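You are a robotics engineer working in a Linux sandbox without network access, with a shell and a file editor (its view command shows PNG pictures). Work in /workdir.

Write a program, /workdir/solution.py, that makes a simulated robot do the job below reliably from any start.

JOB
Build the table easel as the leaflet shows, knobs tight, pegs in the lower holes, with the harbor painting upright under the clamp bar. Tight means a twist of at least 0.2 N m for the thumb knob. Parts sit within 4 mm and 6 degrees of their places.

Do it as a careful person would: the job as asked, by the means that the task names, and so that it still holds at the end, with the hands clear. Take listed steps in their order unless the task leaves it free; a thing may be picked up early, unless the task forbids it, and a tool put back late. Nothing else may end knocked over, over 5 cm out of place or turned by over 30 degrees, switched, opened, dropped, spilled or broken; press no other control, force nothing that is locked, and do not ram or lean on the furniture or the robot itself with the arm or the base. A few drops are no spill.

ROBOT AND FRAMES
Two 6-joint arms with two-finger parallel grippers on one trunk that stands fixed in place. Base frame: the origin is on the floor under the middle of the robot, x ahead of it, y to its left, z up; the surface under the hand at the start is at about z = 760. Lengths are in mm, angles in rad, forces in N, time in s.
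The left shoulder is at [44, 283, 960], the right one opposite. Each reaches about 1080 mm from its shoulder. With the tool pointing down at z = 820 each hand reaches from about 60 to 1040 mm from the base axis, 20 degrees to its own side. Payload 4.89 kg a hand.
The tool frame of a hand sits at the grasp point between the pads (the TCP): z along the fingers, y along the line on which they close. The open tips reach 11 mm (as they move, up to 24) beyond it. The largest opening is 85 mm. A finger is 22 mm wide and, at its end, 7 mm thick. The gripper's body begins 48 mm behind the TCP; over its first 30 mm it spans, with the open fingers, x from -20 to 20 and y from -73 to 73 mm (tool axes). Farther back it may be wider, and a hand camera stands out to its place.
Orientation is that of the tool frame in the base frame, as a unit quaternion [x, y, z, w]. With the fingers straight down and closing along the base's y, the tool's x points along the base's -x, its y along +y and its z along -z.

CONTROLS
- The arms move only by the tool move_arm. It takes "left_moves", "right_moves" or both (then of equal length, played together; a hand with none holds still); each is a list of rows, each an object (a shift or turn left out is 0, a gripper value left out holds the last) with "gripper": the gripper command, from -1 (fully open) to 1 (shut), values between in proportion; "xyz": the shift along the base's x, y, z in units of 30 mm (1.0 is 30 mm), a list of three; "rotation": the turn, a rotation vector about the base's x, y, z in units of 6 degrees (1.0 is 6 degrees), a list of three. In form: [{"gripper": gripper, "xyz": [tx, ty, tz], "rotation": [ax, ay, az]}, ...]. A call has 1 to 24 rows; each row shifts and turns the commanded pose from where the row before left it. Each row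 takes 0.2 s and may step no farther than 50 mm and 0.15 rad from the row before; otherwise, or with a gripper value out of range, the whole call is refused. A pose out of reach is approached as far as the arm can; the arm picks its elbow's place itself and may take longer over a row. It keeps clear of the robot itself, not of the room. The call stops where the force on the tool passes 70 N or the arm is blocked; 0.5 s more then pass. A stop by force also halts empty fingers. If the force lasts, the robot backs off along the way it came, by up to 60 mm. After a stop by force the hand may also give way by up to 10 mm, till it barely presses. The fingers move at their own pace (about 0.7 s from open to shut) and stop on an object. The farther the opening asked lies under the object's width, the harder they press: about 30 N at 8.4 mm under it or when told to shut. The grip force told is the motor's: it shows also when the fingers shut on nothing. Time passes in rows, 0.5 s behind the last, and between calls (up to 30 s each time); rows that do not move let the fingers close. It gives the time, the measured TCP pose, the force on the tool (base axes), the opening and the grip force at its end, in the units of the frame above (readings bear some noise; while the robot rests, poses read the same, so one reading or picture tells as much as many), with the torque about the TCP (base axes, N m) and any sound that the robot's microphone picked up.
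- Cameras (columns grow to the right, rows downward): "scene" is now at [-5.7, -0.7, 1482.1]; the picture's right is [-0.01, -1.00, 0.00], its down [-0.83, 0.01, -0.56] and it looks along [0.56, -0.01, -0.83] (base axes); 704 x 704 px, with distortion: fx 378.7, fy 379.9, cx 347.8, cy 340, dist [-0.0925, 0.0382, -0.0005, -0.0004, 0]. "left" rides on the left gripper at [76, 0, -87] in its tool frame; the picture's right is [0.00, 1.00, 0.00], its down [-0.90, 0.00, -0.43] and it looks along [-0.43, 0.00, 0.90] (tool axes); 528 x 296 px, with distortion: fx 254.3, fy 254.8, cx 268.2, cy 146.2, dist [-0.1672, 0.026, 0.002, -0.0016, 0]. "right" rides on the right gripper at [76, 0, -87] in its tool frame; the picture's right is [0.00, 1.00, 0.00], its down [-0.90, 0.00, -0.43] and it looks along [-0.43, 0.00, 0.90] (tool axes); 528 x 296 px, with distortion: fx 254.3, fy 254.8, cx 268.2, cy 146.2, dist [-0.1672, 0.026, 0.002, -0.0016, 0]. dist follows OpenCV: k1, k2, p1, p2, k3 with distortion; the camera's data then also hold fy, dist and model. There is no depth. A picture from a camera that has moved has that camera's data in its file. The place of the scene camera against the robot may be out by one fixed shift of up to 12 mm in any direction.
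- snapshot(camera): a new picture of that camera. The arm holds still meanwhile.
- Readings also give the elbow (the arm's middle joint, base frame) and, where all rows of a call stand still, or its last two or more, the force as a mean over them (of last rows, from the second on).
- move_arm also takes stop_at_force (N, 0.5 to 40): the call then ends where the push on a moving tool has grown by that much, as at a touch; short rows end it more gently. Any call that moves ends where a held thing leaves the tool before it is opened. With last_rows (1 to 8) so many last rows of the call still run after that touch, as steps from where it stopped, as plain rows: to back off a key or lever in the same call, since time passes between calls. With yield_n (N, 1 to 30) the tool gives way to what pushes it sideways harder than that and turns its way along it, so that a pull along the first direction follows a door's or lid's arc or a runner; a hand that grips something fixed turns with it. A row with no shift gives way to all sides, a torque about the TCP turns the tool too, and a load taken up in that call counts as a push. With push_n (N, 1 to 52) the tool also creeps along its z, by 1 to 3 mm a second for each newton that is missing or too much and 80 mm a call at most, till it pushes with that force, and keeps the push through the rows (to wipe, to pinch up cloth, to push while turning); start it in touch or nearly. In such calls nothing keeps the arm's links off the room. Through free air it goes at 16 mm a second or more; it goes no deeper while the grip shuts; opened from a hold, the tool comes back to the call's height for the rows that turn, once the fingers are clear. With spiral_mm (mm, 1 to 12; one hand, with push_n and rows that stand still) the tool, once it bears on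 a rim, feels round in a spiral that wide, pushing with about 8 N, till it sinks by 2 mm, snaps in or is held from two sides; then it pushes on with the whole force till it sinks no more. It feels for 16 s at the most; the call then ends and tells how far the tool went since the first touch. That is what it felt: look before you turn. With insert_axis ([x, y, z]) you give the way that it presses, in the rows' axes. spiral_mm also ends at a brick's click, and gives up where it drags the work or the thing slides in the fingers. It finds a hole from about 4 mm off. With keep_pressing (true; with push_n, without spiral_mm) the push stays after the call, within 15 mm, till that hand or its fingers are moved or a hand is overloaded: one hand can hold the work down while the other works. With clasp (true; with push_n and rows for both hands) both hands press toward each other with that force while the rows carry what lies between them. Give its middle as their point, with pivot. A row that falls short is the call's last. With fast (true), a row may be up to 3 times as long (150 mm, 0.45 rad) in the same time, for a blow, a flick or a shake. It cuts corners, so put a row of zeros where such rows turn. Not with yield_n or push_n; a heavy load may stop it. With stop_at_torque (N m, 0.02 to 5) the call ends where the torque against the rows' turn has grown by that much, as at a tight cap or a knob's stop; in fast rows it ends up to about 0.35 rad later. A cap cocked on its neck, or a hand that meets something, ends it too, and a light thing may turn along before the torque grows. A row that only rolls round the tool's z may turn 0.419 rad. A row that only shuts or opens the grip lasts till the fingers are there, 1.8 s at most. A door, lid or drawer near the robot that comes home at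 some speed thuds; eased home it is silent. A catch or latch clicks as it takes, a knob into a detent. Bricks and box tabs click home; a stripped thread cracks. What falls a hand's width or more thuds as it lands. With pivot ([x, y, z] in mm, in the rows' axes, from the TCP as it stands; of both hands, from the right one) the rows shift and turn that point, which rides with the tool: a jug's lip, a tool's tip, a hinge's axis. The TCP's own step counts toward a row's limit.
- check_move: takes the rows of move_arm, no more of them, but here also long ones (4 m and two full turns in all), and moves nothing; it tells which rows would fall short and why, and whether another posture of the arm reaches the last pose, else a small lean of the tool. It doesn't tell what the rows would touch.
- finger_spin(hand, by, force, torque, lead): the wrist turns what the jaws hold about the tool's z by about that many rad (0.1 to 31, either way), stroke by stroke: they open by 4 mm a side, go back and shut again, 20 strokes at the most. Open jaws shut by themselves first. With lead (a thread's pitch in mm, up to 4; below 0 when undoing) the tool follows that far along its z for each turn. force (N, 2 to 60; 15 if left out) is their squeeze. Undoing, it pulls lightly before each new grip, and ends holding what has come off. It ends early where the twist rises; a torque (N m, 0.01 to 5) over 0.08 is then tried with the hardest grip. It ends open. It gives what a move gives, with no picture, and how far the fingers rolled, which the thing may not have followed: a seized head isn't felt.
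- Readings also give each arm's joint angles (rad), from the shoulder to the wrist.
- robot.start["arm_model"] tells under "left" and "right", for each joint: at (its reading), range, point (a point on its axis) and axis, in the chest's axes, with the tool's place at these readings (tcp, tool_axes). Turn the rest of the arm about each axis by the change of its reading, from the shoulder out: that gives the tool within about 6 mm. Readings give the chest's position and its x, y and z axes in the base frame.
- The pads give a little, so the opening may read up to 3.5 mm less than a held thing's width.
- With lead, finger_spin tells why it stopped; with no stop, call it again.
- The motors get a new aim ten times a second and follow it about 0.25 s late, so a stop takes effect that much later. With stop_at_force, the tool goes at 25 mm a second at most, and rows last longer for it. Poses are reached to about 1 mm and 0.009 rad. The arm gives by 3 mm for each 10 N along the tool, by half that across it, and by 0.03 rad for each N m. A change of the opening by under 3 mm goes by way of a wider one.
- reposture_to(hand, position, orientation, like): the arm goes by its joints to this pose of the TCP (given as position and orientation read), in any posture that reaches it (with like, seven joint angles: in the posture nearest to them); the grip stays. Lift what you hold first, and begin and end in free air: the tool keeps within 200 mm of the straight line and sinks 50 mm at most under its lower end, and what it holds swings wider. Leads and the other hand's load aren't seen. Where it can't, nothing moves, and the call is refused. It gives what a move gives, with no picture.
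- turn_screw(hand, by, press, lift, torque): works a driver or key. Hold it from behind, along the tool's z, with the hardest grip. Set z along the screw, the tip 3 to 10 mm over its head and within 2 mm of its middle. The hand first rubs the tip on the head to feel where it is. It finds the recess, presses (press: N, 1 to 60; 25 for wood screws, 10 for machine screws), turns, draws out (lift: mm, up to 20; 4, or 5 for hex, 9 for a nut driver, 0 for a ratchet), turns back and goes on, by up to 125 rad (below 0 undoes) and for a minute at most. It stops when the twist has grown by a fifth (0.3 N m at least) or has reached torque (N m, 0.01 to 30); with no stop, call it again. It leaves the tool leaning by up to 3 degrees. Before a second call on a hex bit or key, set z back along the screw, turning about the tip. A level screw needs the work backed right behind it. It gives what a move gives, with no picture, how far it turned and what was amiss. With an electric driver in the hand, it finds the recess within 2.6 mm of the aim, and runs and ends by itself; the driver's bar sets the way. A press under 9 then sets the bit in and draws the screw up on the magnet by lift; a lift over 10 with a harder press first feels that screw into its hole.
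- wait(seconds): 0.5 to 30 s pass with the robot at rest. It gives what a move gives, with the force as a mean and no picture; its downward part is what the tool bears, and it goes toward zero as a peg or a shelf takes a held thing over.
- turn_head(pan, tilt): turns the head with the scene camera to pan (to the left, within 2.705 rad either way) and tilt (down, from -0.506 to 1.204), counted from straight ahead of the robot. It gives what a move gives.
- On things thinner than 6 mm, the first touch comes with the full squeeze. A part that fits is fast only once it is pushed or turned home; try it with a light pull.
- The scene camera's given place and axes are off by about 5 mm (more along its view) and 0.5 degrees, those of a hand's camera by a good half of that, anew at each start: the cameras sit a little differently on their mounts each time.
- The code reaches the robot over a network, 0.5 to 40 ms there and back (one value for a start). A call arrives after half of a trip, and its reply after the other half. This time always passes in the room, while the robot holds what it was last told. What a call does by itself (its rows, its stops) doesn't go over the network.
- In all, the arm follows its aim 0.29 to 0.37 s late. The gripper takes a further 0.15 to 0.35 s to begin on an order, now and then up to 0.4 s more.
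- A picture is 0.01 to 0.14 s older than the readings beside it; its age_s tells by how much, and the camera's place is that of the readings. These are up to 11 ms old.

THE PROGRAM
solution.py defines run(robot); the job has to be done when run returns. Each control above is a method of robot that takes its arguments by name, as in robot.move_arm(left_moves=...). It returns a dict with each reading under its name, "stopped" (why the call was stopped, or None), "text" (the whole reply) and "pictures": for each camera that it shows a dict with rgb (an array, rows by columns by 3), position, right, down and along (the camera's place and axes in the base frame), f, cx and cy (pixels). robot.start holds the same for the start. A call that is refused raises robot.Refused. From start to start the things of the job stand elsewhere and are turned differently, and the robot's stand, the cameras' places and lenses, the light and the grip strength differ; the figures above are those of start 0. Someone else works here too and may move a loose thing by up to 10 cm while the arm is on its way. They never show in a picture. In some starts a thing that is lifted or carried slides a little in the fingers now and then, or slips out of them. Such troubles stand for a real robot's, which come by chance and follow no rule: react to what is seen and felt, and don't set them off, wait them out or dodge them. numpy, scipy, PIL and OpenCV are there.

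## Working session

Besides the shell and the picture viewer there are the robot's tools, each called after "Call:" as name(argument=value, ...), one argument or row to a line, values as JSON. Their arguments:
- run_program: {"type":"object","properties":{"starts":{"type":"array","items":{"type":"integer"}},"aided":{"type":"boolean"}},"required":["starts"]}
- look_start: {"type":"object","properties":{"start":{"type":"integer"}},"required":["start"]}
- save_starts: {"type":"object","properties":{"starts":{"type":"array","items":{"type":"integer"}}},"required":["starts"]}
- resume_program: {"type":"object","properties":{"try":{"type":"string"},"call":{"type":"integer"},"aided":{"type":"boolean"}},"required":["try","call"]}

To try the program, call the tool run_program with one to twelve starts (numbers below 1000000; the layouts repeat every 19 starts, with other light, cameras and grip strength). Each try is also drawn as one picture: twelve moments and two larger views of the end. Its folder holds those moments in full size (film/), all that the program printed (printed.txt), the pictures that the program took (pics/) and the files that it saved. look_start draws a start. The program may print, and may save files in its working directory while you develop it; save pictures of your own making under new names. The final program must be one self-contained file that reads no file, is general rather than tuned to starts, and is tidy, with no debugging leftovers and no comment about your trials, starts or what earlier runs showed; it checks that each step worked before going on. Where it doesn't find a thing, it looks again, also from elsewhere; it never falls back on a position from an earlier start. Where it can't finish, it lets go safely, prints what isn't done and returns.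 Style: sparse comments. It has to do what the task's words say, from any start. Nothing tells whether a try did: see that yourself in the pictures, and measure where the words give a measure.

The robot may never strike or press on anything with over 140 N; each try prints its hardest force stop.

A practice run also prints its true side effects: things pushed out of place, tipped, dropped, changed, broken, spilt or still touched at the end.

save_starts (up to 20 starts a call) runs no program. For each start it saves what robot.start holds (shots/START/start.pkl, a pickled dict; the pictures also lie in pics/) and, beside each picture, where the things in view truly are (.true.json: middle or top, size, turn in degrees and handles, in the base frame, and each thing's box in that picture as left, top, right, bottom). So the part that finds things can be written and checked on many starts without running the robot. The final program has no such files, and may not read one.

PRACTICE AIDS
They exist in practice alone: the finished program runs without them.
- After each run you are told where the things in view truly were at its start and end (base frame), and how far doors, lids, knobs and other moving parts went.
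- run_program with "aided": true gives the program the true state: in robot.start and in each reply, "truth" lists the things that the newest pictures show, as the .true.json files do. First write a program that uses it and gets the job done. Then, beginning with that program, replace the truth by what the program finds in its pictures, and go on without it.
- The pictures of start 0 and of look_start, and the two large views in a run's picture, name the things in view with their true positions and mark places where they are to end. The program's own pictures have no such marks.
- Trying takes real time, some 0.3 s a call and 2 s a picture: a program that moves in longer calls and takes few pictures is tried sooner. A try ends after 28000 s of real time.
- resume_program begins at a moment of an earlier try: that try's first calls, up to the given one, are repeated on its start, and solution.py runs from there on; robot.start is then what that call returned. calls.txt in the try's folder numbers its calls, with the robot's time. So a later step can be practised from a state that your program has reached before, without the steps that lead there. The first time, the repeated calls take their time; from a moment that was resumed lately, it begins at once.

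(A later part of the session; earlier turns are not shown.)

```bash
cd /workdir && cat dev/p1_geom.py dev/p2_kin.py dev/p3_view.py
```

```text
"""Builds the table easel: finds the parts with the hand cameras and joins them in the leaflet's order."""
import collections
import functools
import itertools

import cv2
import numpy as np
from scipy import ndimage
from scipy.optimize import least_squares
from scipy.spatial.transform import Rotation

X, Y, Z = np.eye(3)
DOWN = np.diag([-1.0, 1.0, -1.0])
CAMERA_AT = np.array([76.0, 0.0, -87.0])
CAMERA_PITCH = 25.53
TABLE = 760.0


class Trouble(Exception):
    """A step could not be finished."""


class Dropped(Trouble):
    def __init__(self, part):
        super().__init__(f"the {part.name} slipped out of the fingers")
        self.part = part


# ---------------------------------------------------------------- geometry

def vec(*values):
    return np.array(values, float)


def unit(v):
    return np.asarray(v, float) / np.linalg.norm(v)


def turn(axis, degrees):
    return Rotation.from_rotvec(unit(axis) * np.radians(degrees)).as_matrix()


def rotvec(rotation):
    return Rotation.from_matrix(rotation).as_rotvec()


def angle_of(rotation):
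    return np.degrees(np.linalg.norm(rotvec(rotation)))


def wrap(degrees):
    return (degrees + 180.0) % 360.0 - 180.0


def pose(position=(0, 0, 0), rotation=None):
    T = np.eye(4)
    T[:3, 3] = position
    if rotation is not None:
        T[:3, :3] = rotation
    return T


def inv(T):
    return pose(-T[:3, :3].T @ T[:3, 3], T[:3, :3].T)


def apply(T, points):
    return np.asarray(points, float) @ T[:3, :3].T + T[:3, 3]


def shifted(T, shift):
    return pose(T[:3, 3] + shift, T[:3, :3])


def small(step):
    return pose(step[:3], Rotation.from_rotvec(step[3:6]).as_matrix())


def axes(y, z):
    z = unit(z)
    y = unit(y - z * (y @ z))
    return np.column_stack([np.cross(y, z), y, z])


def heading(v):
    return np.degrees(np.arctan2(v[1], v[0]))


def gap(A, B):
    return np.linalg.norm(A[:3, 3] - B[:3, 3]), angle_of(A[:3, :3].T @ B[:3, :3])


_c, _s = np.cos(np.radians(CAMERA_PITCH)), np.sin(np.radians(CAMERA_PITCH))
MOUNT = pose(CAMERA_AT, np.column_stack([Y, [-_c, 0, -_s], [-_s, 0, _c]]))


class Boxes:
    """A set of oriented boxes, used both as solids and as things that block the view."""

    def __init__(self, centres=(), rotations=(), halves=()):
        self.centres = np.reshape(centres, (-1, 3)).astype(float)
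        self.rotations = np.reshape(rotations, (-1, 3, 3)).astype(float)
        self.halves = np.reshape(halves, (-1, 3)).astype(float)

    def __len__(self):
        return len(self.centres)

    def __add__(self, other):
        return Boxes(np.vstack([self.centres, other.centres]), np.vstack([self.rotations, other.rotations]),
                     np.vstack([self.halves, other.halves]))

    def at(self, T):
        return Boxes(apply(T, self.centres), T[:3, :3] @ self.rotations, self.halves)

    def grown(self, by):
        return Boxes(self.centres, self.rotations, self.halves + by)

    def corners(self):
        signs = np.array(list(itertools.product((-1, 1), repeat=3)))
        return (self.centres[:, None] + (signs * self.halves[:, None]) @ self.rotations.swapaxes(1, 2)).reshape(-1, 3)

    def local(self, points):
        return (points[None] - self.centres[:, None]) @ self.rotations

    def contains(self, points):
        return (np.abs(self.local(points)) < self.halves[:, None]).all(2).any(0)

    def hides(self, eye, points):
        if not len(self) or not len(points):
            return np.zeros(len(points), bool)
        start = self.local(eye[None])
        ray = self.local(points) - start
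        ray[np.abs(ray) < 1e-9] = 1e-9
        a, b = (-self.halves[:, None] - start) / ray, (self.halves[:, None] - start) / ray
        enter, leave = np.minimum(a, b).max(2), np.maximum(a, b).min(2)
        return ((enter < leave) & (enter < 1) & (leave > 0)).any(0)

    def distance(self, other, far=40.0):
        """The widest gap along any separating axis for the closest pair; negative when they overlap."""
        if not len(self) or not len(other):
            return far
        outside = np.maximum(np.abs(other.local(self.centres)) - other.halves[:, None], 0)
        j, i = np.nonzero(np.linalg.norm(outside, axis=2) - np.linalg.norm(self.halves, axis=1) < far)
        if not len(i):
            return far
        A, B = self.rotations[i].swapaxes(1, 2), other.rotations[j].swapaxes(1, 2)
        lines = np.concatenate([A, B, np.cross(A[:, :, None], B[:, None]).reshape(-1, 9, 3)], 1)
        lengths = np.linalg.norm(lines, axis=2)
        spans = np.abs(lines @ (other.centres[j] - self.centres[i])[:, :, None])
        spans -= np.abs(lines @ self.rotations[i]) @ self.halves[i][:, :, None]
        spans -= np.abs(lines @ other.rotations[j]) @ other.halves[j][:, :, None]
        gaps = np.where(lengths > 0.01, spans[:, :, 0] / np.maximum(lengths, 0.01), -np.inf)
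        return min(far, gaps.max(1).min())


def box(x, y, z, frame=None):
    spans = np.array([x, y, z], float)
    result = Boxes(spans.mean(1), np.eye(3), np.abs(spans[:, 1] - spans[:, 0]) / 2)
    return result if frame is None else result.at(frame)


def beam(start, end, across, half_across, half_other):
    start, end = np.asarray(start, float), np.asarray(end, float)
    return Boxes((start + end) / 2, axes(across, end - start),
                 [half_other, half_across, np.linalg.norm(end - start) / 2])


def tube(start, end, radius):
    across = np.eye(3)[np.abs(np.subtract(end, start)).argmin()]
    return beam(start, end, across, radius, 0.66 * radius) + beam(start, end, across, 0.66 * radius, radius)


# ---------------------------------------------------------------- kinematics

def spin(axis, angle):
    K = np.array([[0, -axis[2], axis[1]], [axis[2], 0, -axis[0]], [-axis[1], axis[0], 0]])
    return np.eye(3) + np.sin(angle) * K + (1 - np.cos(angle)) * K @ K


def cross(a, b):
    return vec(a[1] * b[2] - a[2] * b[1], a[2] * b[0] - a[0] * b[2], a[0] * b[1] - a[1] * b[0])


def signed_angle(a, b, axis):
    return np.arctan2(cross(a, b) @ axis, a @ b - (a @ axis) * (b @ axis))


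class Chain:
    """One arm: a vertical joint, three parallel joints and two more in the wrist."""

    MOVING = [0, 1, 3, 4, 5, 6]

    def __init__(self, model, chest):
        self.at = np.array(model["at"])[self.MOVING]
        self.limits = np.array(model["range"])[self.MOVING]
        self.points = np.array(model["point"])[self.MOVING] + chest
        self.axes = np.array([unit(a) for a in np.array(model["axis"])[self.MOVING]])
        tool_axes = Rotation.from_matrix(np.array(model["tool_axes"]).T).as_matrix()
        self.tool = pose(np.array(model["tcp"]) + chest, tool_axes)
        p, w = self.points, self.axes
        self.wrist = p[5] + w[5] * ((p[4] - p[5]) @ w[5])

    def links(self, q):
        frames, T = [], np.eye(4)
        for w, p, angle in zip(self.axes, self.points, q - self.at):
            R = spin(w, angle)
            T = T @ pose(p - R @ p, R)
            frames.append(T)
        return frames

    def forward(self, q):
        return self.links(q)[-1] @ self.tool

    def solve(self, tool):
        """Joint angles in the arm's starting posture, or None."""
        p, w = self.points, self.axes
        n = w[1]
        G = tool @ inv(self.tool)
        wrist = apply(G, self.wrist) - p[0]
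        offset, radius = n @ (self.wrist - p[0]), np.hypot(wrist[0], wrist[1])
        if radius < abs(offset) + 60:
            return None
        side = np.sign(cross(self.wrist - p[0], n)[2])
        facing = np.arctan2(wrist[1], wrist[0]) + side * np.arccos(offset / radius)
        d1 = (facing - np.arctan2(n[1], n[0])) * np.sign(w[0, 2])
        R1 = spin(w[0], d1)
        wrist, R = R1.T @ wrist + p[0], R1.T @ G[:3, :3]
        roll_axis = R @ w[5]
        bend_axis = cross(n, roll_axis) * np.sign(cross(n, w[5]) @ w[4])
        if np.linalg.norm(bend_axis) < 1e-3:
            return None
        pitch = signed_angle(w[4], bend_axis, n)
        R234 = spin(n, pitch)
        upper, fore, span = (v - n * (v @ n) for v in (
            p[2] - p[1], p[4] - p[2], wrist - R234 @ (self.wrist - p[4]) - p[1]))
        cosine = (span @ span - upper @ upper - fore @ fore) / (2 * np.linalg.norm(upper) * np.linalg.norm(fore))
        if abs(cosine) > 1:
            return None
        bent = signed_angle(upper, fore, n)
        d3 = np.sign(bent) * np.arccos(cosine) - bent
        d2 = signed_angle(upper + spin(n, d3) @ fore, span, n)
        d5 = signed_angle(w[5], R234.T @ roll_axis, w[4])
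        d6 = signed_angle(w[4], spin(w[4], d5).T @ R234.T @ R @ w[4], w[5])
        q = self.at + vec(d1, d2, d3 * np.sign(w[2] @ n), (pitch - d2 - d3) * np.sign(w[3] @ n), d5, d6)
        middle = self.limits.mean(1)
        return middle + (q - middle + np.pi) % (2 * np.pi) - np.pi

    def margin(self, q):
        """How far, in rad, the posture is from a joint's end, a straight elbow or a straight wrist."""
        if q is None:
            return -1.0
        ends = np.minimum(q - self.limits[:, 0], self.limits[:, 1] - q)
        return min(ends.min(), q[2] - 0.15, abs(np.sin(q[4])) - 0.15)

    def solids(self):
        """The links' boxes at the starting posture, each with the index of the joint that carries it."""
        p, w = self.points, self.axes
        inward = unit(p[4] - p[3])
        elbow = p[2] + inward * ((p[1] - p[2]) @ inward)
        onward, down = unit(self.wrist - p[4]), self.tool[:3, 2]
        return [(1, tube(p[1], elbow, 60) + tube(elbow + 65 * inward, p[2] - 50 * inward, 62)),
                (2, tube(p[2], p[3], 46) + tube(p[3] - 62 * inward, p[3] + 75 * inward, 44)),
                (3, tube(p[4] - 62 * onward, p[4] + 55 * onward, 44) + tube(p[4] - 60 * inward, p[4], 42)),
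                (4, tube(self.wrist - 62 * down, self.wrist + 60 * down, 43) + tube(p[4], self.wrist, 42))]


def tip_reach(width):
    return np.sqrt(57.15 ** 2 - (width / 2 - 5) ** 2) - 32.6


@functools.lru_cache(maxsize=None)
def pads(width):
    half, tip = width / 2, tip_reach(width)
    pad = box((-11, 11), (half, half + 7.5), (tip - 37, tip))
    pad += box((-11, 11), (half + 7, half + 12.5), (tip - 40, tip - 6))
    return pad + pad.at(pose(rotation=turn(Z, 180)))


@functools.lru_cache(maxsize=None)
def linkage(width):
    half, tip = width / 2, tip_reach(width)
    knee = vec(0, np.interp(width, [0, 42, 85], [58, 62, 62]), np.interp(width, [0, 42, 85], [-63, -76, -88]))
    side = box((-19, 19), (half, half + 15), (tip - 52, tip - 37))
    side += box((-14, 14), (half + 10, half + 30), (tip - 57, tip - 43))
    side += beam((0, half + 24, tip - 50), knee, X, 14, 7) + beam((0, half + 7.5, tip - 44), (0, 13, -76), X, 20, 6)
    side += beam(knee, (0, 30, -80), X, 8, 8)
    return side + side.at(pose(rotation=turn(Z, 180))) + box((-20, 20), (-40, 40), (-100, -48))


HOUSING = (tube((0, 0, -100), (0, 0, -185), 38) + box((-56, -28), (-16, 16), (-120, -80))
           + box((-15, 15), (-13, 13), (-26, 0), MOUNT) + beam((38, 0, -122), (76, 0, -104), Y, 8, 6))


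@functools.lru_cache(maxsize=None)
def hand_solid(width):
    return pads(width) + linkage(width) + HOUSING


# ---------------------------------------------------------------- pictures

class Camera:
    """What has been learnt about one camera: its mounting error and the colour of the tablecloth in it."""

    def __init__(self):
        self.correction = np.eye(4)
        self.cloth = vec(0.0, -0.17)


class View:
    """A picture, with the robot's solids and the known things that stood in it when it was taken."""

    def __init__(self, picture, camera, blockers, things):
        self.camera, self.blockers, self.things = camera, blockers, things
        self.rgb = np.asarray(picture["rgb"], np.float32)
        rotation = np.column_stack([picture["right"], picture["down"], picture["along"]])
        self.given = pose(picture["position"], Rotation.from_matrix(rotation).as_matrix())
        self.K = np.array([[picture["f"], 0, picture["cx"]], [0, picture.get("fy", picture["f"]), picture["cy"]], Z])
        self.dist = np.asarray(picture.get("dist", np.zeros(5)), float)
        self.size = np.array(self.rgb.shape[1::-1])
        self.maps = {}

    @property
    def T(self):
        return self.given @ self.camera.correction

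    @property
    def eye(self):
        return self.T[:3, 3]

    def project(self, points):
        q = apply(inv(self.T), points)
        depth = np.maximum(q[..., 2], 1e-3)
        x, y = q[..., 0] / depth, q[..., 1] / depth
        r2 = np.minimum(x * x + y * y, 3.0)
        k1, k2, p1, p2, k3 = self.dist
        radial = 1 + r2 * (k1 + r2 * (k2 + r2 * k3))
        u = x * radial + 2 * p1 * x * y + p2 * (r2 + 2 * x * x)
        v = y * radial + 2 * p2 * x * y + p1 * (r2 + 2 * y * y)
        uv = np.stack([u * self.K[0, 0] + self.K[0, 2], v * self.K[1, 1] + self.K[1, 2]], -1)
        return np.where(q[..., 2:] > 10, uv, -1000.0)

    def rays(self, uv):
        flat = cv2.undistortPointsIter(np.asarray(uv, float).reshape(-1, 1, 2), self.K, self.dist, None, None,
                                       (cv2.TERM_CRITERIA_COUNT, 30, 0))
        return np.column_stack([flat.reshape(-1, 2), np.ones(len(flat))])

    def on_level(self, rays, height, T=None):
        T = self.T if T is None else T
        rays = rays @ T[:3, :3].T
        return T[:3, 3] + rays * ((height - T[2, 3]) / rays[:, 2:])

    def inside(self, uv, border=3):
        return ((uv > border) & (uv < self.size - 1 - border)).all(-1)

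    def sample(self, image, uv):
        return cv2.remap(image, np.asarray(uv, np.float32), None, cv2.INTER_LINEAR)

    def unblocked(self):
        """1 where the robot does not hide the table."""
        if "unblocked" not in self.maps:
            uv = np.stack(np.meshgrid(np.arange(2, self.size[0], 4), np.arange(2, self.size[1], 4)), -1)
            far = apply(self.T, self.rays(uv) * 2000)
            hidden = np.concatenate([self.blockers.hides(self.eye, chunk) for chunk in np.array_split(far, 16)])
            free = cv2.resize((~hidden).reshape(uv.shape[:2]).astype(np.float32), tuple(self.size), interpolation=0)
            self.maps["unblocked"] = cv2.erode(free, np.ones((7, 7)), borderValue=0)
        return self.maps["unblocked"]

    def others(self, part):
        return sum((solid for thing, solid in self.things.items() if thing is not part), Boxes())

    def uncovered(self, part):
        """1 where neither the robot nor a known thing other than this part is seen."""
        mask, things = self.unblocked().copy(), self.others(part).grown(1.8)
        lattice = np.array(list(itertools.product(np.linspace(-1, 1, 4), repeat=3)))
        for centre, rotation, halves in zip(things.centres, things.rotations, things.halves):
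            uv = self.project(centre + (lattice * halves) @ rotation.T)
            uv = uv[self.inside(uv, -150)]
            if len(uv) > 2:
                cv2.fillConvexPoly(mask, cv2.convexHull(uv.round().astype(np.int32)), 0)
        return mask

    def tones(self):
        """Redness and blueness as log ratios to green, and log brightness against the light things nearby."""
        if "tones" not in self.maps:
            logs = np.log(cv2.GaussianBlur(self.rgb, (0, 0), 0.7) + 4)
            red, green, blue = logs.transpose(2, 0, 1)
            light = cv2.dilate(cv2.medianBlur(self.rgb[..., 1].astype(np.uint8), 9), np.ones((41, 41)))
            level = np.log(cv2.blur(np.minimum(light, np.percentile(light, 70)).astype(np.float32), (41, 41)) + 4)
            self.maps["tones"] = red - green, blue - green, green - level
        return self.maps["tones"]

    def likeness(self, colour):
        key = (colour, *self.camera.cloth)
        if key not in self.maps:
            red, blue, light = self.tones()
            self.maps[key] = COLOURS[colour](red - self.camera.cloth[0], blue - self.camera.cloth[1],
                                             light).astype(np.float32)
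        return self.maps[key]


def ramp(value, low, high):
    return np.clip((value - low) / (high - low), 0, 1)


COLOURS = {
    "wood": lambda r, b, v: (ramp(r, 0.06, 0.12) * ramp(r, 0.40, 0.32) * ramp(b, -0.03, -0.10)
                             * ramp(b + r, -0.24, -0.15) * ramp(b + r, 0.14, 0.07) * ramp(v, -1.5, -1.1)),
    "walnut": lambda r, b, v: (ramp(r, 0.03, 0.10) * ramp(r, 0.58, 0.46) * ramp(b + r, -0.01, 0.06)
                               * ramp(b + r, 0.42, 0.32) * ramp(v, -0.1, -0.35)),
    "black": lambda r, b, v: ramp(r, 0.14, 0.06) * ramp(r, -0.2, -0.13) * ramp(b, -0.06, 0.03) * ramp(v, -0.45, -0.75),
    "grey": lambda r, b, v: ramp(np.hypot(r + 0.06, b - 0.13), 0.1, 0.05) * ramp(v, -1.1, -0.8),
    "white": lambda r, b, v: ramp(np.hypot(r, b - 0.06), 0.16, 0.1) * ramp(v, -0.5, -0.25),
    "paint": lambda r, b, v: np.maximum(ramp(r, -0.1, -0.18) * ramp(v, -0.9, -0.6), ramp(b, 0.17, 0.24)),
    "print": lambda r, b, v: ramp(r, 0.35, 0.5),
    "any": lambda r, b, v: np.ones_like(r),
}


def level_grid(x, y, z, step):
    xs, ys = np.meshgrid(np.arange(*x, step), np.arange(*y, step), indexing="ij")
    return np.stack([xs, ys, np.full_like(xs, z, float)], -1)


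def learn_cloth(views):
    """Takes the white between the tablecloth's red letters as the camera's colour reference."""
    samples = []
    for view in views:
        red, blue, light = view.tones()
        letters = view.likeness("print") * view.unblocked()
        between = (cv2.blur(letters, (25, 25)) > 0.08) & (cv2.dilate(letters, np.ones((5, 5))) < 0.05) & (light > -0.08)
        samples.append(np.column_stack([red[between], blue[between]]))
    samples = np.vstack(samples)
    if len(samples) > 300:
        views[0].camera.cloth = vec(np.percentile(samples[:, 0], 35), np.percentile(samples[:, 1], 60))


def cloth_marks(view):
    cloth = (cv2.blur(view.likeness("white"), (21, 21)) > 0.3) & (cv2.blur(view.likeness("print"), (61, 61)) > 0.01)
    corners = cv2.goodFeaturesToTrack(view.rgb[..., 1], 70, 0.05, 13, mask=cloth.astype(np.uint8), blockSize=9)
    marks = view.on_level(view.rays(corners), TABLE) if corners is not None else np.zeros((0, 3))
    return marks[np.linalg.norm(marks - view.eye, axis=1) < 430]


def peak(scores):
    """Where a table of correlations has a clear top, counted from its middle; else None."""
    a, b = np.unravel_index(scores.argmax(), scores.shape)
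    if scores[a, b] < 0.85 or not (0 < a < len(scores) - 1 and 0 < b < len(scores) - 1):
        return None
    q = scores[a - 1:a + 2, b - 1:b + 2].astype(float)
    mixed = (q[2, 2] + q[0, 0] - q[0, 2] - q[2, 0]) / 4
    curvature = np.array([[q[2, 1] + q[0, 1] - 2 * q[1, 1], mixed], [mixed, q[1, 2] + q[1, 0] - 2 * q[1, 1]]])
    if np.linalg.eigvalsh(curvature)[1] > -0.012:
        return None
    return vec(a, b) - len(scores) // 2 - np.linalg.solve(curvature, vec(q[2, 1] - q[0, 1], q[1, 2] - q[1, 0]) / 2)


def shared_marks(first, second, marks, search):
    """The rays along which two views see the same bits of print."""
    patch = level_grid((-11 - search, 12 + search), (-11 - search, 12 + search), 0, 1.0)
    here, there = [], []
    for mark in marks[second.inside(second.project(marks), 12) & (np.linalg.norm(marks - second.eye, axis=1) < 430)]:
        spots = first.project(mark + patch[search:-search, search:-search]), second.project(mark + patch)
        if min(view.sample(view.unblocked(), uv).min() for view, uv in zip((first, second), spots)) < 1:
            continue
        a, b = (cv2.GaussianBlur(view.sample(view.rgb[..., 1], uv), (0, 0), 0.8)
                for view, uv in zip((first, second), spots))
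        offset = peak(cv2.matchTemplate(b, a, cv2.TM_CCOEFF_NORMED))
        if offset is not None:
            here.append(mark)
            there.append(mark + vec(*offset, 0))
    if len(here) >= 3:
        return first, first.rays(first.project(here)), second, second.rays(second.project(there))
    return None


def calibrate(views):
    """Finds the camera's mounting error that makes all views agree on the tablecloth; tells whether they do."""
    doubt, found = np.r_[2.5, 2.5, 5.0, np.radians([0.3] * 3), 1.0], np.zeros(7)
    for search, tolerance in ((10, 1.0), (4, 0.3)):
        marks = {view: cloth_marks(view) for view in views}
        pairs = [shared_marks(a, b, marks[a], search) for a, b in itertools.permutations(views, 2)]
        pairs = [pair for pair in pairs if pair]
        if len(pairs) < 4:
            return False

        def misses(error):
            D, height = small(error), TABLE + error[6]
            return np.concatenate([(a.on_level(u, height, a.given @ D) - b.on_level(v, height, b.given @ D))[:, :2]
                                   * min(1.0, np.sqrt(12 / len(u))) for a, u, b, v in pairs]).ravel()

        def costs(error):
            miss = misses(error) / tolerance
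            return np.r_[0.5 * np.sign(miss) * np.sqrt(np.log1p(miss ** 2)), error / doubt]

        found = least_squares(costs, found, x_scale=doubt).x
        views[0].camera.correction = small(found)
    return np.median(np.abs(misses(found))) < 0.5
```

```bash
cd /workdir && cat dev/p4_shape.py
```

```text
# ---------------------------------------------------------------- shapes of the parts

CORNER, ROUND, RIM, LINE = range(4)
POST_X, POST_LENGTH, PEG_HOLE, STUD_X = 45.0, 240.0, 66.0, 105.0
BASE_HEIGHT, STUD_HEIGHT, FLANGE, SOCKET_DEPTH = 20.0, 19.0, 12.0, 32.0
MOUTH = pose((0, 6.6, 52.0), turn(X, -12))
Grasp = collections.namedtuple("Grasp", "T width cost")


class Shape:
    """A part as boxes, with points along the edges that show in a picture and points on its faces."""

    def __init__(self, colour, spacing=5.0, filling=None):
        self.colour, self.spacing, self.filling = colour, spacing, filling or colour
        self.solid, self.opaque = Boxes(), Boxes()
        self.records, self.grasps = [], []

    def edge(self, a, b, first, second, kind=CORNER, widths=(99, 99), colour=None, frame=np.eye(4), spacing=None):
        a, b = np.asarray(a, float), np.asarray(b, float)
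        length = np.linalg.norm(b - a)
        count = max(1, round(length / (spacing or self.spacing)))
        R = frame[:3, :3]
        for s in (np.arange(count) + 0.5) / count:
            self.records.append([*apply(frame, a + (b - a) * s), *R @ unit(b - a), *R @ first, *R @ second, *widths,
                                 length / count, kind, list(COLOURS).index(colour or self.colour)])

    def block(self, x, y, z, frame=np.eye(4), along=(0, 1, 2), colour=None):
        spans, E = np.array([x, y, z], float), np.eye(3)
        self.solid += box(x, y, z, frame)
        self.opaque += box(x, y, z, frame).grown(-0.3)
        for k in range(3):
            i, j = (k + 1) % 3, (k + 2) % 3
            for si, sj in itertools.product((0, 1), repeat=2):
                corner = spans[i, si] * E[i] + spans[j, sj] * E[j]
                if k in along:
                    self.edge(corner + spans[k, 0] * E[k], corner + spans[k, 1] * E[k], (2 * si - 1) * E[i],
                              (2 * sj - 1) * E[j], widths=np.ptp(spans, axis=1)[[j, i]], colour=colour, frame=frame,
                              spacing=min(self.spacing, np.ptp(spans[k]) / 4))

    def rod(self, frame, radius, span, caps=(0, 1), colour=None):
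        """A cylinder along the frame's z."""
        self.solid += box((-radius, radius), (-radius, radius), span, frame)
        for a, b in ((0.9, 0.4), (0.68, 0.68), (0.4, 0.9)):
            self.opaque += box((-a * radius, a * radius), (-b * radius, b * radius), span, frame).grown(-0.3)
        spokes = [turn(Z, angle) @ X for angle in range(0, 390, 15)]
        for before, spoke, after in zip(spokes, spokes[1:], spokes[2:]):
            self.edge(spoke * radius + (span[0] + 1) * Z, spoke * radius + (span[1] - 1) * Z, unit(before + spoke),
                      unit(spoke + after), ROUND, colour=colour, frame=frame, spacing=2.5)
            for end in caps:
                self.edge(spoke * radius + span[end] * Z, after * radius + span[end] * Z, (2 * end - 1) * Z,
                          unit(spoke + after), widths=(2 * radius, np.ptp(span)), colour=colour, frame=frame)

    def opening(self, frame, outline, kind=RIM):
        """A hole's outline, counter-clockwise in the frame's x and y, on a face whose normal is the frame's z."""
        points = [vec(x, y, 0) for x, y in outline]
        for a, b in zip(points, points[1:] + points[:1]):
            self.edge(a, b, Z, cross(Z, unit(b - a)), kind, frame=frame, spacing=3.0 if kind == RIM else 6.0)

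    def holds(self, centres, across, towards, width, depths, tilts=(0,), cost=0.0):
        """Adds grasps; depth is how far the pads' lowest corner passes the centre, tilt is about the closing line."""
        for centre, toward, depth, tilt, side in itertools.product(centres, towards, depths, tilts, (1, -1)):
            z = turn(across, tilt) @ toward
            bite = (depth - 11 * abs(np.sin(np.radians(tilt)))) / np.cos(np.radians(tilt))
            T = pose(centre + z * (bite - tip_reach(width)), axes(side * across, z))
            lever = np.linalg.norm(centre - np.mean(centres, 0))
            self.grasps.append(Grasp(T, width, cost + lever / 40 + abs(tilt) / 30 + (max(depths) - depth) / 3))

    def finish(self, attitudes, axis=Z, fold=1):
        """attitudes are the ways it may lie, the usual one first; it looks the same fold times about the axis."""
        self.symmetries = [pose(rotation=turn(axis, 360 * k / fold)) for k in range(fold)]
        self.grasps.sort(key=lambda grasp: grasp.cost)
        data = np.array(self.records)
        step = 0.4 * (data[:, 6:9] - data[:, 9:12])
        merged = self.opaque.grown(0.3).contains(data[:, :3] + step) | self.opaque.grown(0.3).contains(data[:, :3] - step)
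        data = data[~merged | (data[:, 15] != CORNER)]
        self.points, self.tangents, self.first, self.second = np.split(data[:, :12], 4, axis=1)
        self.widths, self.lengths, self.kinds, self.colours = data[:, 12:14], *data[:, 14:].T
        corners = self.solid.corners()
        self.low, self.high = corners.min(0), corners.max(0)
        self.middle = (self.low + self.high) / 2
        self.attitudes = attitudes
        return self


def rectangle(width, depth):
    return [(-width / 2, -depth / 2), (width / 2, -depth / 2), (width / 2, depth / 2), (-width / 2, depth / 2)]


def circle(radius, count=12):
    return [(radius * np.cos(a), radius * np.sin(a)) for a in np.arange(count) * 2 * np.pi / count]


def facing(position, normal):
    return pose(position, axes(np.roll(np.abs(normal), 2), normal))


def rolled(rolls, headings=(0, 180), first=np.eye(3)):
    return [turn(Z, yaw) @ turn(X, roll) @ first for roll in rolls for yaw in headings]


def mortises(shape, frame, size):
    for side in (-1, 1):
        shape.opening(frame @ pose((side * POST_X, 0, 0)), rectangle(*size))


def along_x(places, y, z):
    return [vec(x, y, z) for x in places]


def make_base():
    shape = Shape("wood", 7)
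    shape.block((-130, 130), (-85, 85), (-BASE_HEIGHT, 0))
    for side in (-1, 1):
        shape.rod(pose((side * STUD_X, 0, 0)), 2.9, (0, STUD_HEIGHT), caps=(1,), colour="any")
    arc = [(90 + 11.3 * np.cos(a), 11.3 * np.sin(a)) for a in np.linspace(-np.pi / 2, np.pi / 2, 7)]
    shape.opening(pose((0, -58, 0)), arc + [(-x, -y) for x, y in arc], LINE)
    return shape.finish(rolled([0]))


def make_rail():
    shape = Shape("wood")
    shape.block((-124, 124), (-20, 20), (0, FLANGE))
    shape.block((-66, 66), (-15, 15), (-43, 0), MOUTH)
    mortises(shape, MOUTH, (23.0, 15.0))
    for side in (-1, 1):
        shape.opening(pose((side * STUD_X, 0, FLANGE)), circle(3.4))
    shape.holds(apply(MOUTH, along_x((0, -20, 20), 0, -12)), MOUTH[:3, 1], [-MOUTH[:3, 2]], 30, [14], (0, -20, 20))
    shape.holds(along_x((-85, 85), 0, 6), Z, [Y, -Y], 12, [6], cost=2)
    return shape.finish(rolled([0, 20, -20, 90, -90]))


def make_post():
    shape = Shape("wood")
    shape.block((-11, 11), (-7, 7), (2.5, POST_LENGTH - 2.5), along=(2,))
    shape.block((-9.3, 9.3), (-5.3, 5.3), (0, POST_LENGTH), along=(0, 1))
    for height, side in itertools.product((PEG_HOLE, PEG_HOLE + 22), (-1, 1)):
        shape.opening(facing((0, 7 * side, height), Y * side), circle(4.15))
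    places, tilts = [vec(0, 0, z) for z in range(60, 230, 20)], (0, -15, -30, -45, 30)
    shape.holds(places, X, [Y], 22, [10, 5], tilts)
    shape.holds(places, Y, [-X], 14, [9], tilts, cost=1)
    return shape.finish(rolled(range(0, 180, 30), first=axes(-Z, X)), Z, 2)


def make_ledge():
    shape = Shape("wood")
    shape.block((-95, 95), (-29.5, 15.5), (0, 15.5))
    shape.block((-95, 95), (-29.5, -21), (14.5, 23))
    mortises(shape, pose((0, 0, 15.5)), (23.5, 15.2))
    mortises(shape, pose(rotation=turn(X, 180)), (23.5, 15.2))
    shape.holds(along_x((0, -40, 40, -78, 78), -7, 8), Y, [-Z, Z], 45, [11, 6], (0, -20, 20, -30, 30, -40, 40))
    shape.holds(along_x((0, -75, 75), -15, 11.5), Z, [Y], 23, [4], cost=3)
    return shape.finish(rolled(range(0, 360, 30)))


def make_clamp():
    shape = Shape("walnut")
    shape.block((-72, 72), (-25.5, 15.3), (0, 14))
    shape.block((-72, 72), (-25.5, -18.5), (-6, 1))
    mortises(shape, pose((0, 0, 14)), (23.5, 15.2))
    mortises(shape, pose(rotation=turn(X, 180)), (23.5, 15.2))
    shape.holds(along_x((0, -12, 12, -55, 55), -5.1, 7), Y, [-Z, Z], 40.8, [9, 5, 2], (0, -15, 15, -35, 35))
    shape.holds(along_x((0, -55, 55), -15, 4), Z, [Y, -Y], 20, [7], cost=3)
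    return shape.finish(rolled(range(0, 360, 30)))


def make_top():
    shape = Shape("wood")
    shape.block((-68, 68), (-14, 14), (0, 22))
    mortises(shape, pose(rotation=turn(X, 180)), (23.0, 15.0))
    shape.holds(along_x((0, -20, 20, -45, 45), 0, 11), Y, [-Z, Z], 28, [8, 3], (0, -20, 20))
    shape.holds(along_x((0, -15, 15, -50, 50), 0, 11), Z, [Y], 22, [9], (0, -25, 25), cost=2)
    return shape.finish(rolled(range(0, 360, 30), [0]), Z, 2)


def make_peg():
    shape, frame = Shape("walnut"), facing((0, 0, 0), Y)
    shape.rod(frame, 7.5, (-18, 0))
    shape.rod(frame, 3.85, (0, 24), caps=(1,))
    shape.holds([vec(0, -13, 0)], X, [-Z], 15, [5.8], (15, 22, 30, 38, 45))
    shape.holds([vec(0, 18, 0)], X, [-Z, -Y], 7.7, [5], cost=3)
    return shape.finish(rolled([0], first=turn(Z, 90)) + rolled([90], [0]), Y, 24)


def make_knob():
    shape = Shape("black")
    shape.rod(np.eye(4), 13.0, (9.5, 21))
    shape.rod(np.eye(4), 6.8, (0, 6.5), caps=(0,))
    shape.opaque += box((-7, 7), (-7, 7), (7, 10))
    shape.opening(pose(rotation=turn(X, 180)), circle(2.9))
    shape.holds([vec(0, 0, 15)], Y, [-Z], 26, [6, 3])
    shape.holds([vec(0, 0, 3)], Y, [Z], 13.6, [2.5], cost=3)
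    shape.holds([vec(0, 0, -5.5)], Y, [X], 13.6, [7], cost=3)
    attitudes = rolled([0, 180], [0]) + rolled([85], range(0, 360, 45)) + rolled([25, 155], range(0, 360, 90))
    return shape.finish(attitudes, Z, 24)


def make_painting():
    shape = Shape("white", filling="paint")
    shape.block((-76, 76), (-51, 51), (0, 4))
    shape.opening(pose((0, 0, 4)), rectangle(142, 92), LINE)
    return shape.finish(rolled([0], [0]))


def make_board():
    shape = Shape("grey", 8)
    shape.block((-140, 140), (-117.5, 117.5), (0, 8))
    return shape.finish(rolled([0], [0]))


def make_leaflet():
    shape = Shape("white", 10)
    shape.block((-210, 210), (0, 1), (0, 297), pose((0, 0, 6), turn(X, -27)))
    shape.solid += box((-210, 210), (135, 195), (0, 265))
    return shape.finish([np.eye(3)])


def rests(places):
    return sum((box((x - 5, x + 5), (y - half, y + half), (8, 16)) for x, y, half in places), Boxes())


BASE, RAIL, POST, LEDGE, CLAMP, TOP = make_base(), make_rail(), make_post(), make_ledge(), make_clamp(), make_top()
PEG, KNOB, PAINTING, BOARD, LEAFLET = make_peg(), make_knob(), make_painting(), make_board(), make_leaflet()
KNOB_BOARD_RESTS = rests([(x, y, 14) for x in (-111, 16) for y in (-35, -98)] + [(97, 80, 4), (97, 20, 4)])
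POST_BOARD_RESTS = rests([(x, y, 14) for x in (-82, 82) for y in (-93, -39)] + [(-70, 22, 20), (70, 22, 20)])
```

```bash
cd /workdir && cat dev/p5_fit.py
```

```text
# ---------------------------------------------------------------- fitting a shape to pictures

CHANNELS = np.array([[0.3, 0.5, 0.2], [2.0, -2.0, 0.0], [0.0, -1.6, 1.6]], np.float32).T


def edge_evidence(part, T, view, reach):
    """Looks across each visible edge point for steps in colour; offsets are in pixels, outward."""
    shape, eye = part.shape, apply(inv(T), view.eye)
    sight = eye - shape.points
    distance = np.linalg.norm(sight, axis=1)
    sight /= distance[:, None]
    pixel = distance / view.K[0, 0]
    turned = np.column_stack([(sight * shape.first).sum(1), (sight * shape.second).sum(1)])
    outline = (turned[:, 0] > 0) != (turned[:, 1] > 0)
    crease = (turned * shape.widths > 4 * pixel[:, None]).all(1)
    across = np.cross(shape.tangents, sight)
    seen = np.select([shape.kinds == CORNER, shape.kinds == ROUND], [outline | crease, outline], turned[:, 0] > 0.3)
    i = np.flatnonzero(seen & (np.linalg.norm(across, axis=1) > 0.4))
    i = i[view.inside(view.project(apply(T, shape.points[i])), 5)]
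    i = i[~shape.opaque.hides(eye, shape.points[i] + 0.3 * (shape.first[i] + shape.second[i]))]
    i = i[~(view.blockers + view.others(part)).hides(view.eye, apply(T, shape.points[i] + 2.5 * sight[i]))]
    if len(i) < 3:
        return None
    points, pixel, kinds = shape.points[i], pixel[i], shape.kinds[i]
    across = across[i] / np.linalg.norm(across[i], axis=1)[:, None]
    outward = shape.second[i] + shape.first[i] * (kinds < RIM)[:, None]
    across *= np.sign((across * outward).sum(1))[:, None]
    along = shape.tangents[i] * np.minimum(shape.lengths[i] / 3, 2 * pixel)[:, None]
    uv, uv_out, uv_on = view.project(apply(T, np.stack([points, points + across * pixel[:, None], points + along])))
    offsets = np.arange(-reach - 2.5, reach + 2.6, 0.5)
    line = uv[:, None] + (uv_out - uv)[:, None] * offsets[:, None]
    profile = sum(view.sample(view.rgb, line + k * (uv_on - uv)[:, None]) for k in (-1, 0, 1)) @ CHANNELS / 3
    like = np.zeros(line.shape[:2], np.float32)
    for colour in np.unique(shape.colours[i]):
        these = shape.colours[i] == colour
        like[these] = view.sample(view.likeness(list(COLOURS)[int(colour)]), line[these])
    change = profile[:, 4:] - profile[:, :-4]
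    slope = np.linalg.norm(change, axis=2) / (profile[:, :, 0].mean(1, keepdims=True) + 10)
    before, here, after = slope[:, 2:-4], slope[:, 3:-3], slope[:, 4:-2]
    at = offsets[5:-5] + 0.25 * (before - after) / np.minimum(before + after - 2 * here, -1e-6)
    strength = ((here >= before) & (here > after)) * here ** 2 / (here ** 2 + 0.12 ** 2)
    within, beyond = 0.1 + 0.9 * like[:, :-10], like[:, 10:]
    role = np.where(kinds == CORNER, np.where(outline[i], ROUND, CORNER), kinds)[:, None]
    strength *= np.select([role == ROUND, role == RIM, role == CORNER],
                          [within * (1 - 0.3 * beyond), within * np.where(change[:, 3:-3, 0] < 0, 1, 0.5),
                           0.8 * within * beyond], 0.8)
    return points, across, pixel, np.clip(at, -reach - 1, reach + 1), strength, role[:, 0], shape.lengths[i] / pixel


class Fit:
    """A part's pose as found in pictures, with how well they bear it out."""

    def __init__(self, part, start, views, spread, reaches=(8, 4, 2.5), about=None):
        """spread is the doubt in start, in mm along and degrees about the axes of a frame on the part."""
        self.T = start
        self.support = self.weakest = self.merit = self.length = 0.0
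        prior = np.diag(1 / np.r_[spread[:3], np.radians(spread[3:])] ** 2)
        about = pose(part.shape.middle) if about is None else about
        for reach in reaches:
            found = [e for e in (edge_evidence(part, self.T, view, reach) for view in views) if e]
            if not found:
                return
            points, across, pixel, at, strength, role, lengths = (np.concatenate(column) for column in zip(*found))
            pull = across @ about[:3, :3]
            levers = np.hstack([pull, np.cross(apply(inv(about), points), pull)]) / pixel[:, None]
            moved = inv(start @ about) @ self.T @ about
            moved, step = np.r_[moved[:3, 3], rotvec(moved[:3, :3])], np.zeros(6)
            trust = np.minimum(lengths / 4, 1) * np.choose(role.astype(int), [0.4, 1, 1.5, 0.7])
            for blur in np.geomspace(reach / 1.8, max(0.7, reach / 5), 7):
                near = strength * np.exp(-0.5 * ((at - (levers @ step)[:, None]) / blur) ** 2)
                total = near.sum(1) + 1e-9
                weights = trust * total / (total + 0.2) / max(1.0, blur) ** 2
                step = np.linalg.solve(levers.T @ (levers * weights[:, None]) + prior,
                                       levers.T @ (weights * (near * at).sum(1) / total) - prior @ moved)
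            self.T = self.T @ about @ small(step) @ inv(about)
        slop = np.maximum(1.0, 0.6 / pixel)[:, None]
        match = (strength * np.exp(-0.5 * ((at - (levers @ step)[:, None]) / slop) ** 2)).max(1)
        lengths = lengths * (role != CORNER)
        self.length = lengths.sum()
        self.support = match @ lengths / max(self.length, 1e-6)
        self.merit = (match - 0.3) @ (lengths * np.where(role >= RIM, 2, 1))
        shares = across ** 4 * lengths[:, None]
        self.weakest = ((match @ shares + 10 * self.support) / (shares.sum(0) + 10)).min()

    @property
    def good(self):
        return self.length > 30 and self.support > 0.42 and self.weakest > 0.3


def colour_map(part, views, grid):
    """How far the views agree that the points of the grid have the part's colour, leaving out what is known."""
    total = weights = 0
    for view in views:
        uv = view.project(grid)
        weight = view.sample(view.uncovered(part), uv) * 250 ** 2 / ((grid - view.eye) ** 2).sum(-1)
        total, weights = total + weight * view.sample(view.likeness(part.shape.filling), uv), weights + weight
    return (total / (weights + 0.05)).astype(np.float32) ** 2


def blobs(evidence, grid, length, width, count):
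    """The best places and headings for a rectangle of this size that is filled inside and empty around."""
    step = grid[1, 0, 0] - grid[0, 0, 0]
    half = int(length / 2 / step) + 8
    i, j = np.mgrid[-half:half + 1, -half:half + 1] * step
    best, yaws = np.full(evidence.shape, -1.0), np.zeros(evidence.shape)
    for yaw in np.arange(0, 180, 4 if length > 60 else 20):
        c, s = np.cos(np.radians(yaw)), np.sin(np.radians(yaw))
        u, v = np.abs(c * i + s * j) - length / 2, np.abs(c * j - s * i) - width / 2
        zones = (u < -1) & (v < -1), (u < 0) & (v > 2) & (v < 9), (v < 0) & (u > 1) & (u < 10)
        kernel = sum(share * zone / zone.sum() for share, zone in zip((1, -0.5, -0.5), zones))
        score = cv2.filter2D(evidence, -1, kernel.astype(np.float32), borderType=cv2.BORDER_CONSTANT)
        yaws[score > best] = yaw
        best = np.maximum(best, score)
    found = []
    for _ in range(count):
        at = np.unravel_index(best.argmax(), best.shape)
        if best[at] < max([0.15] + [0.6 * score for score, _, _ in found]):
            break
        found.append((best[at], grid[at], yaws[at]))
        best[np.linalg.norm(grid - grid[at], axis=-1) < max(20, width)] = -1
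    return found


def nearest_views(views, point, count):
    seeing = [v for v in views if v.inside(v.project(point), -40)]
    return sorted(seeing, key=lambda v: np.linalg.norm(v.eye - point) + 200 * (not v.inside(v.project(point))))[:count]


def lying(shape, middle, rotation):
    return pose(middle - rotation @ shape.middle, rotation)


def identify(part, middles, yaw, views):
    """The best fit among all the ways in which the part may lie at about this place."""
    shape, views, loose = part.shape, nearest_views(views, middles[0], 6), (10, 10, 10, 12, 12, 12)

    def attempt(middle, yaw, attitude, reaches):
        return Fit(part, lying(shape, middle, turn(Z, yaw) @ attitude), views, loose, reaches)

    rough = max((attempt(middle, yaw, shape.attitudes[0], (10, 5, 3)) for middle in middles), key=lambda f: f.merit)
    middle, yaw = apply(rough.T, shape.middle), heading(rough.T[:3, :3] @ shape.attitudes[0].T @ X)
    fits = sorted((attempt(middle, yaw, attitude, (6, 3)) for attitude in shape.attitudes), key=lambda f: -f.merit)
    return max((Fit(part, fit.T, views, loose, (4, 2.5)) for fit in fits[:4]), key=lambda f: f.merit)


def search(part, views, x, y, lifts=(2, 14)):
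    """The part's best fit in this stretch of the table, apart from the things that are known; else None."""
    shape = part.shape
    length, width, height = np.abs(shape.attitudes[0]) @ (shape.high - shape.low)
    grid = level_grid(x, y, TABLE + np.mean(lifts) + min(height, 24) / 2, 2.0)
    best, best_worth = None, 0.0
    for score, place, yaw in blobs(colour_map(part, views, grid), grid, length, width, 3):
        fit = identify(part, [vec(*place[:2], TABLE + lift + height / 2) for lift in lifts], yaw, views)
        if fit.good and fit.merit * score > best_worth:
            best, best_worth = fit, fit.merit * score
    return best


def find_leaflet(view):
    """The standing sheet, by its outline in the scene picture."""
    slope = turn(X, -27)
    across, up = np.linspace(-195, 195, 16), np.linspace(15, 282, 10)
    outline = [(u, v, 0, out) for u in across for v, out in ((0, -1), (297, 1))]
    outline += [(u, v, out, 0) for v in up for u, out in ((-210, -1), (210, 1))]
    inner, outer = (np.array([slope @ vec(u + k * du, 0, v + k * dv) for u, v, du, dv in outline]) for k in (-6, 6))
    places = level_grid((600, 1150), (-350, 350), TABLE + 6, 6.0).reshape(-1, 1, 3)
    light, best = np.log(cv2.GaussianBlur(view.rgb[..., 1], (0, 0), 1.0) + 4), (0.0, None)
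    for yaw in range(-102, -77, 4):
        a, b = (view.project(places + points @ turn(Z, yaw).T) for points in (inner, outer))
        step = np.clip(view.sample(light, a) - view.sample(light, b), -0.3, 0.3)
        scores = (np.maximum(step, -0.5 * step) * view.sample(view.likeness("white"), a)).mean(1)
        if scores.max() > best[0]:
            best = scores.max(), pose(places[scores.argmax(), 0] - 6 * Z, turn(Z, yaw))
    return best[1] if best[0] > 0.08 else None
```

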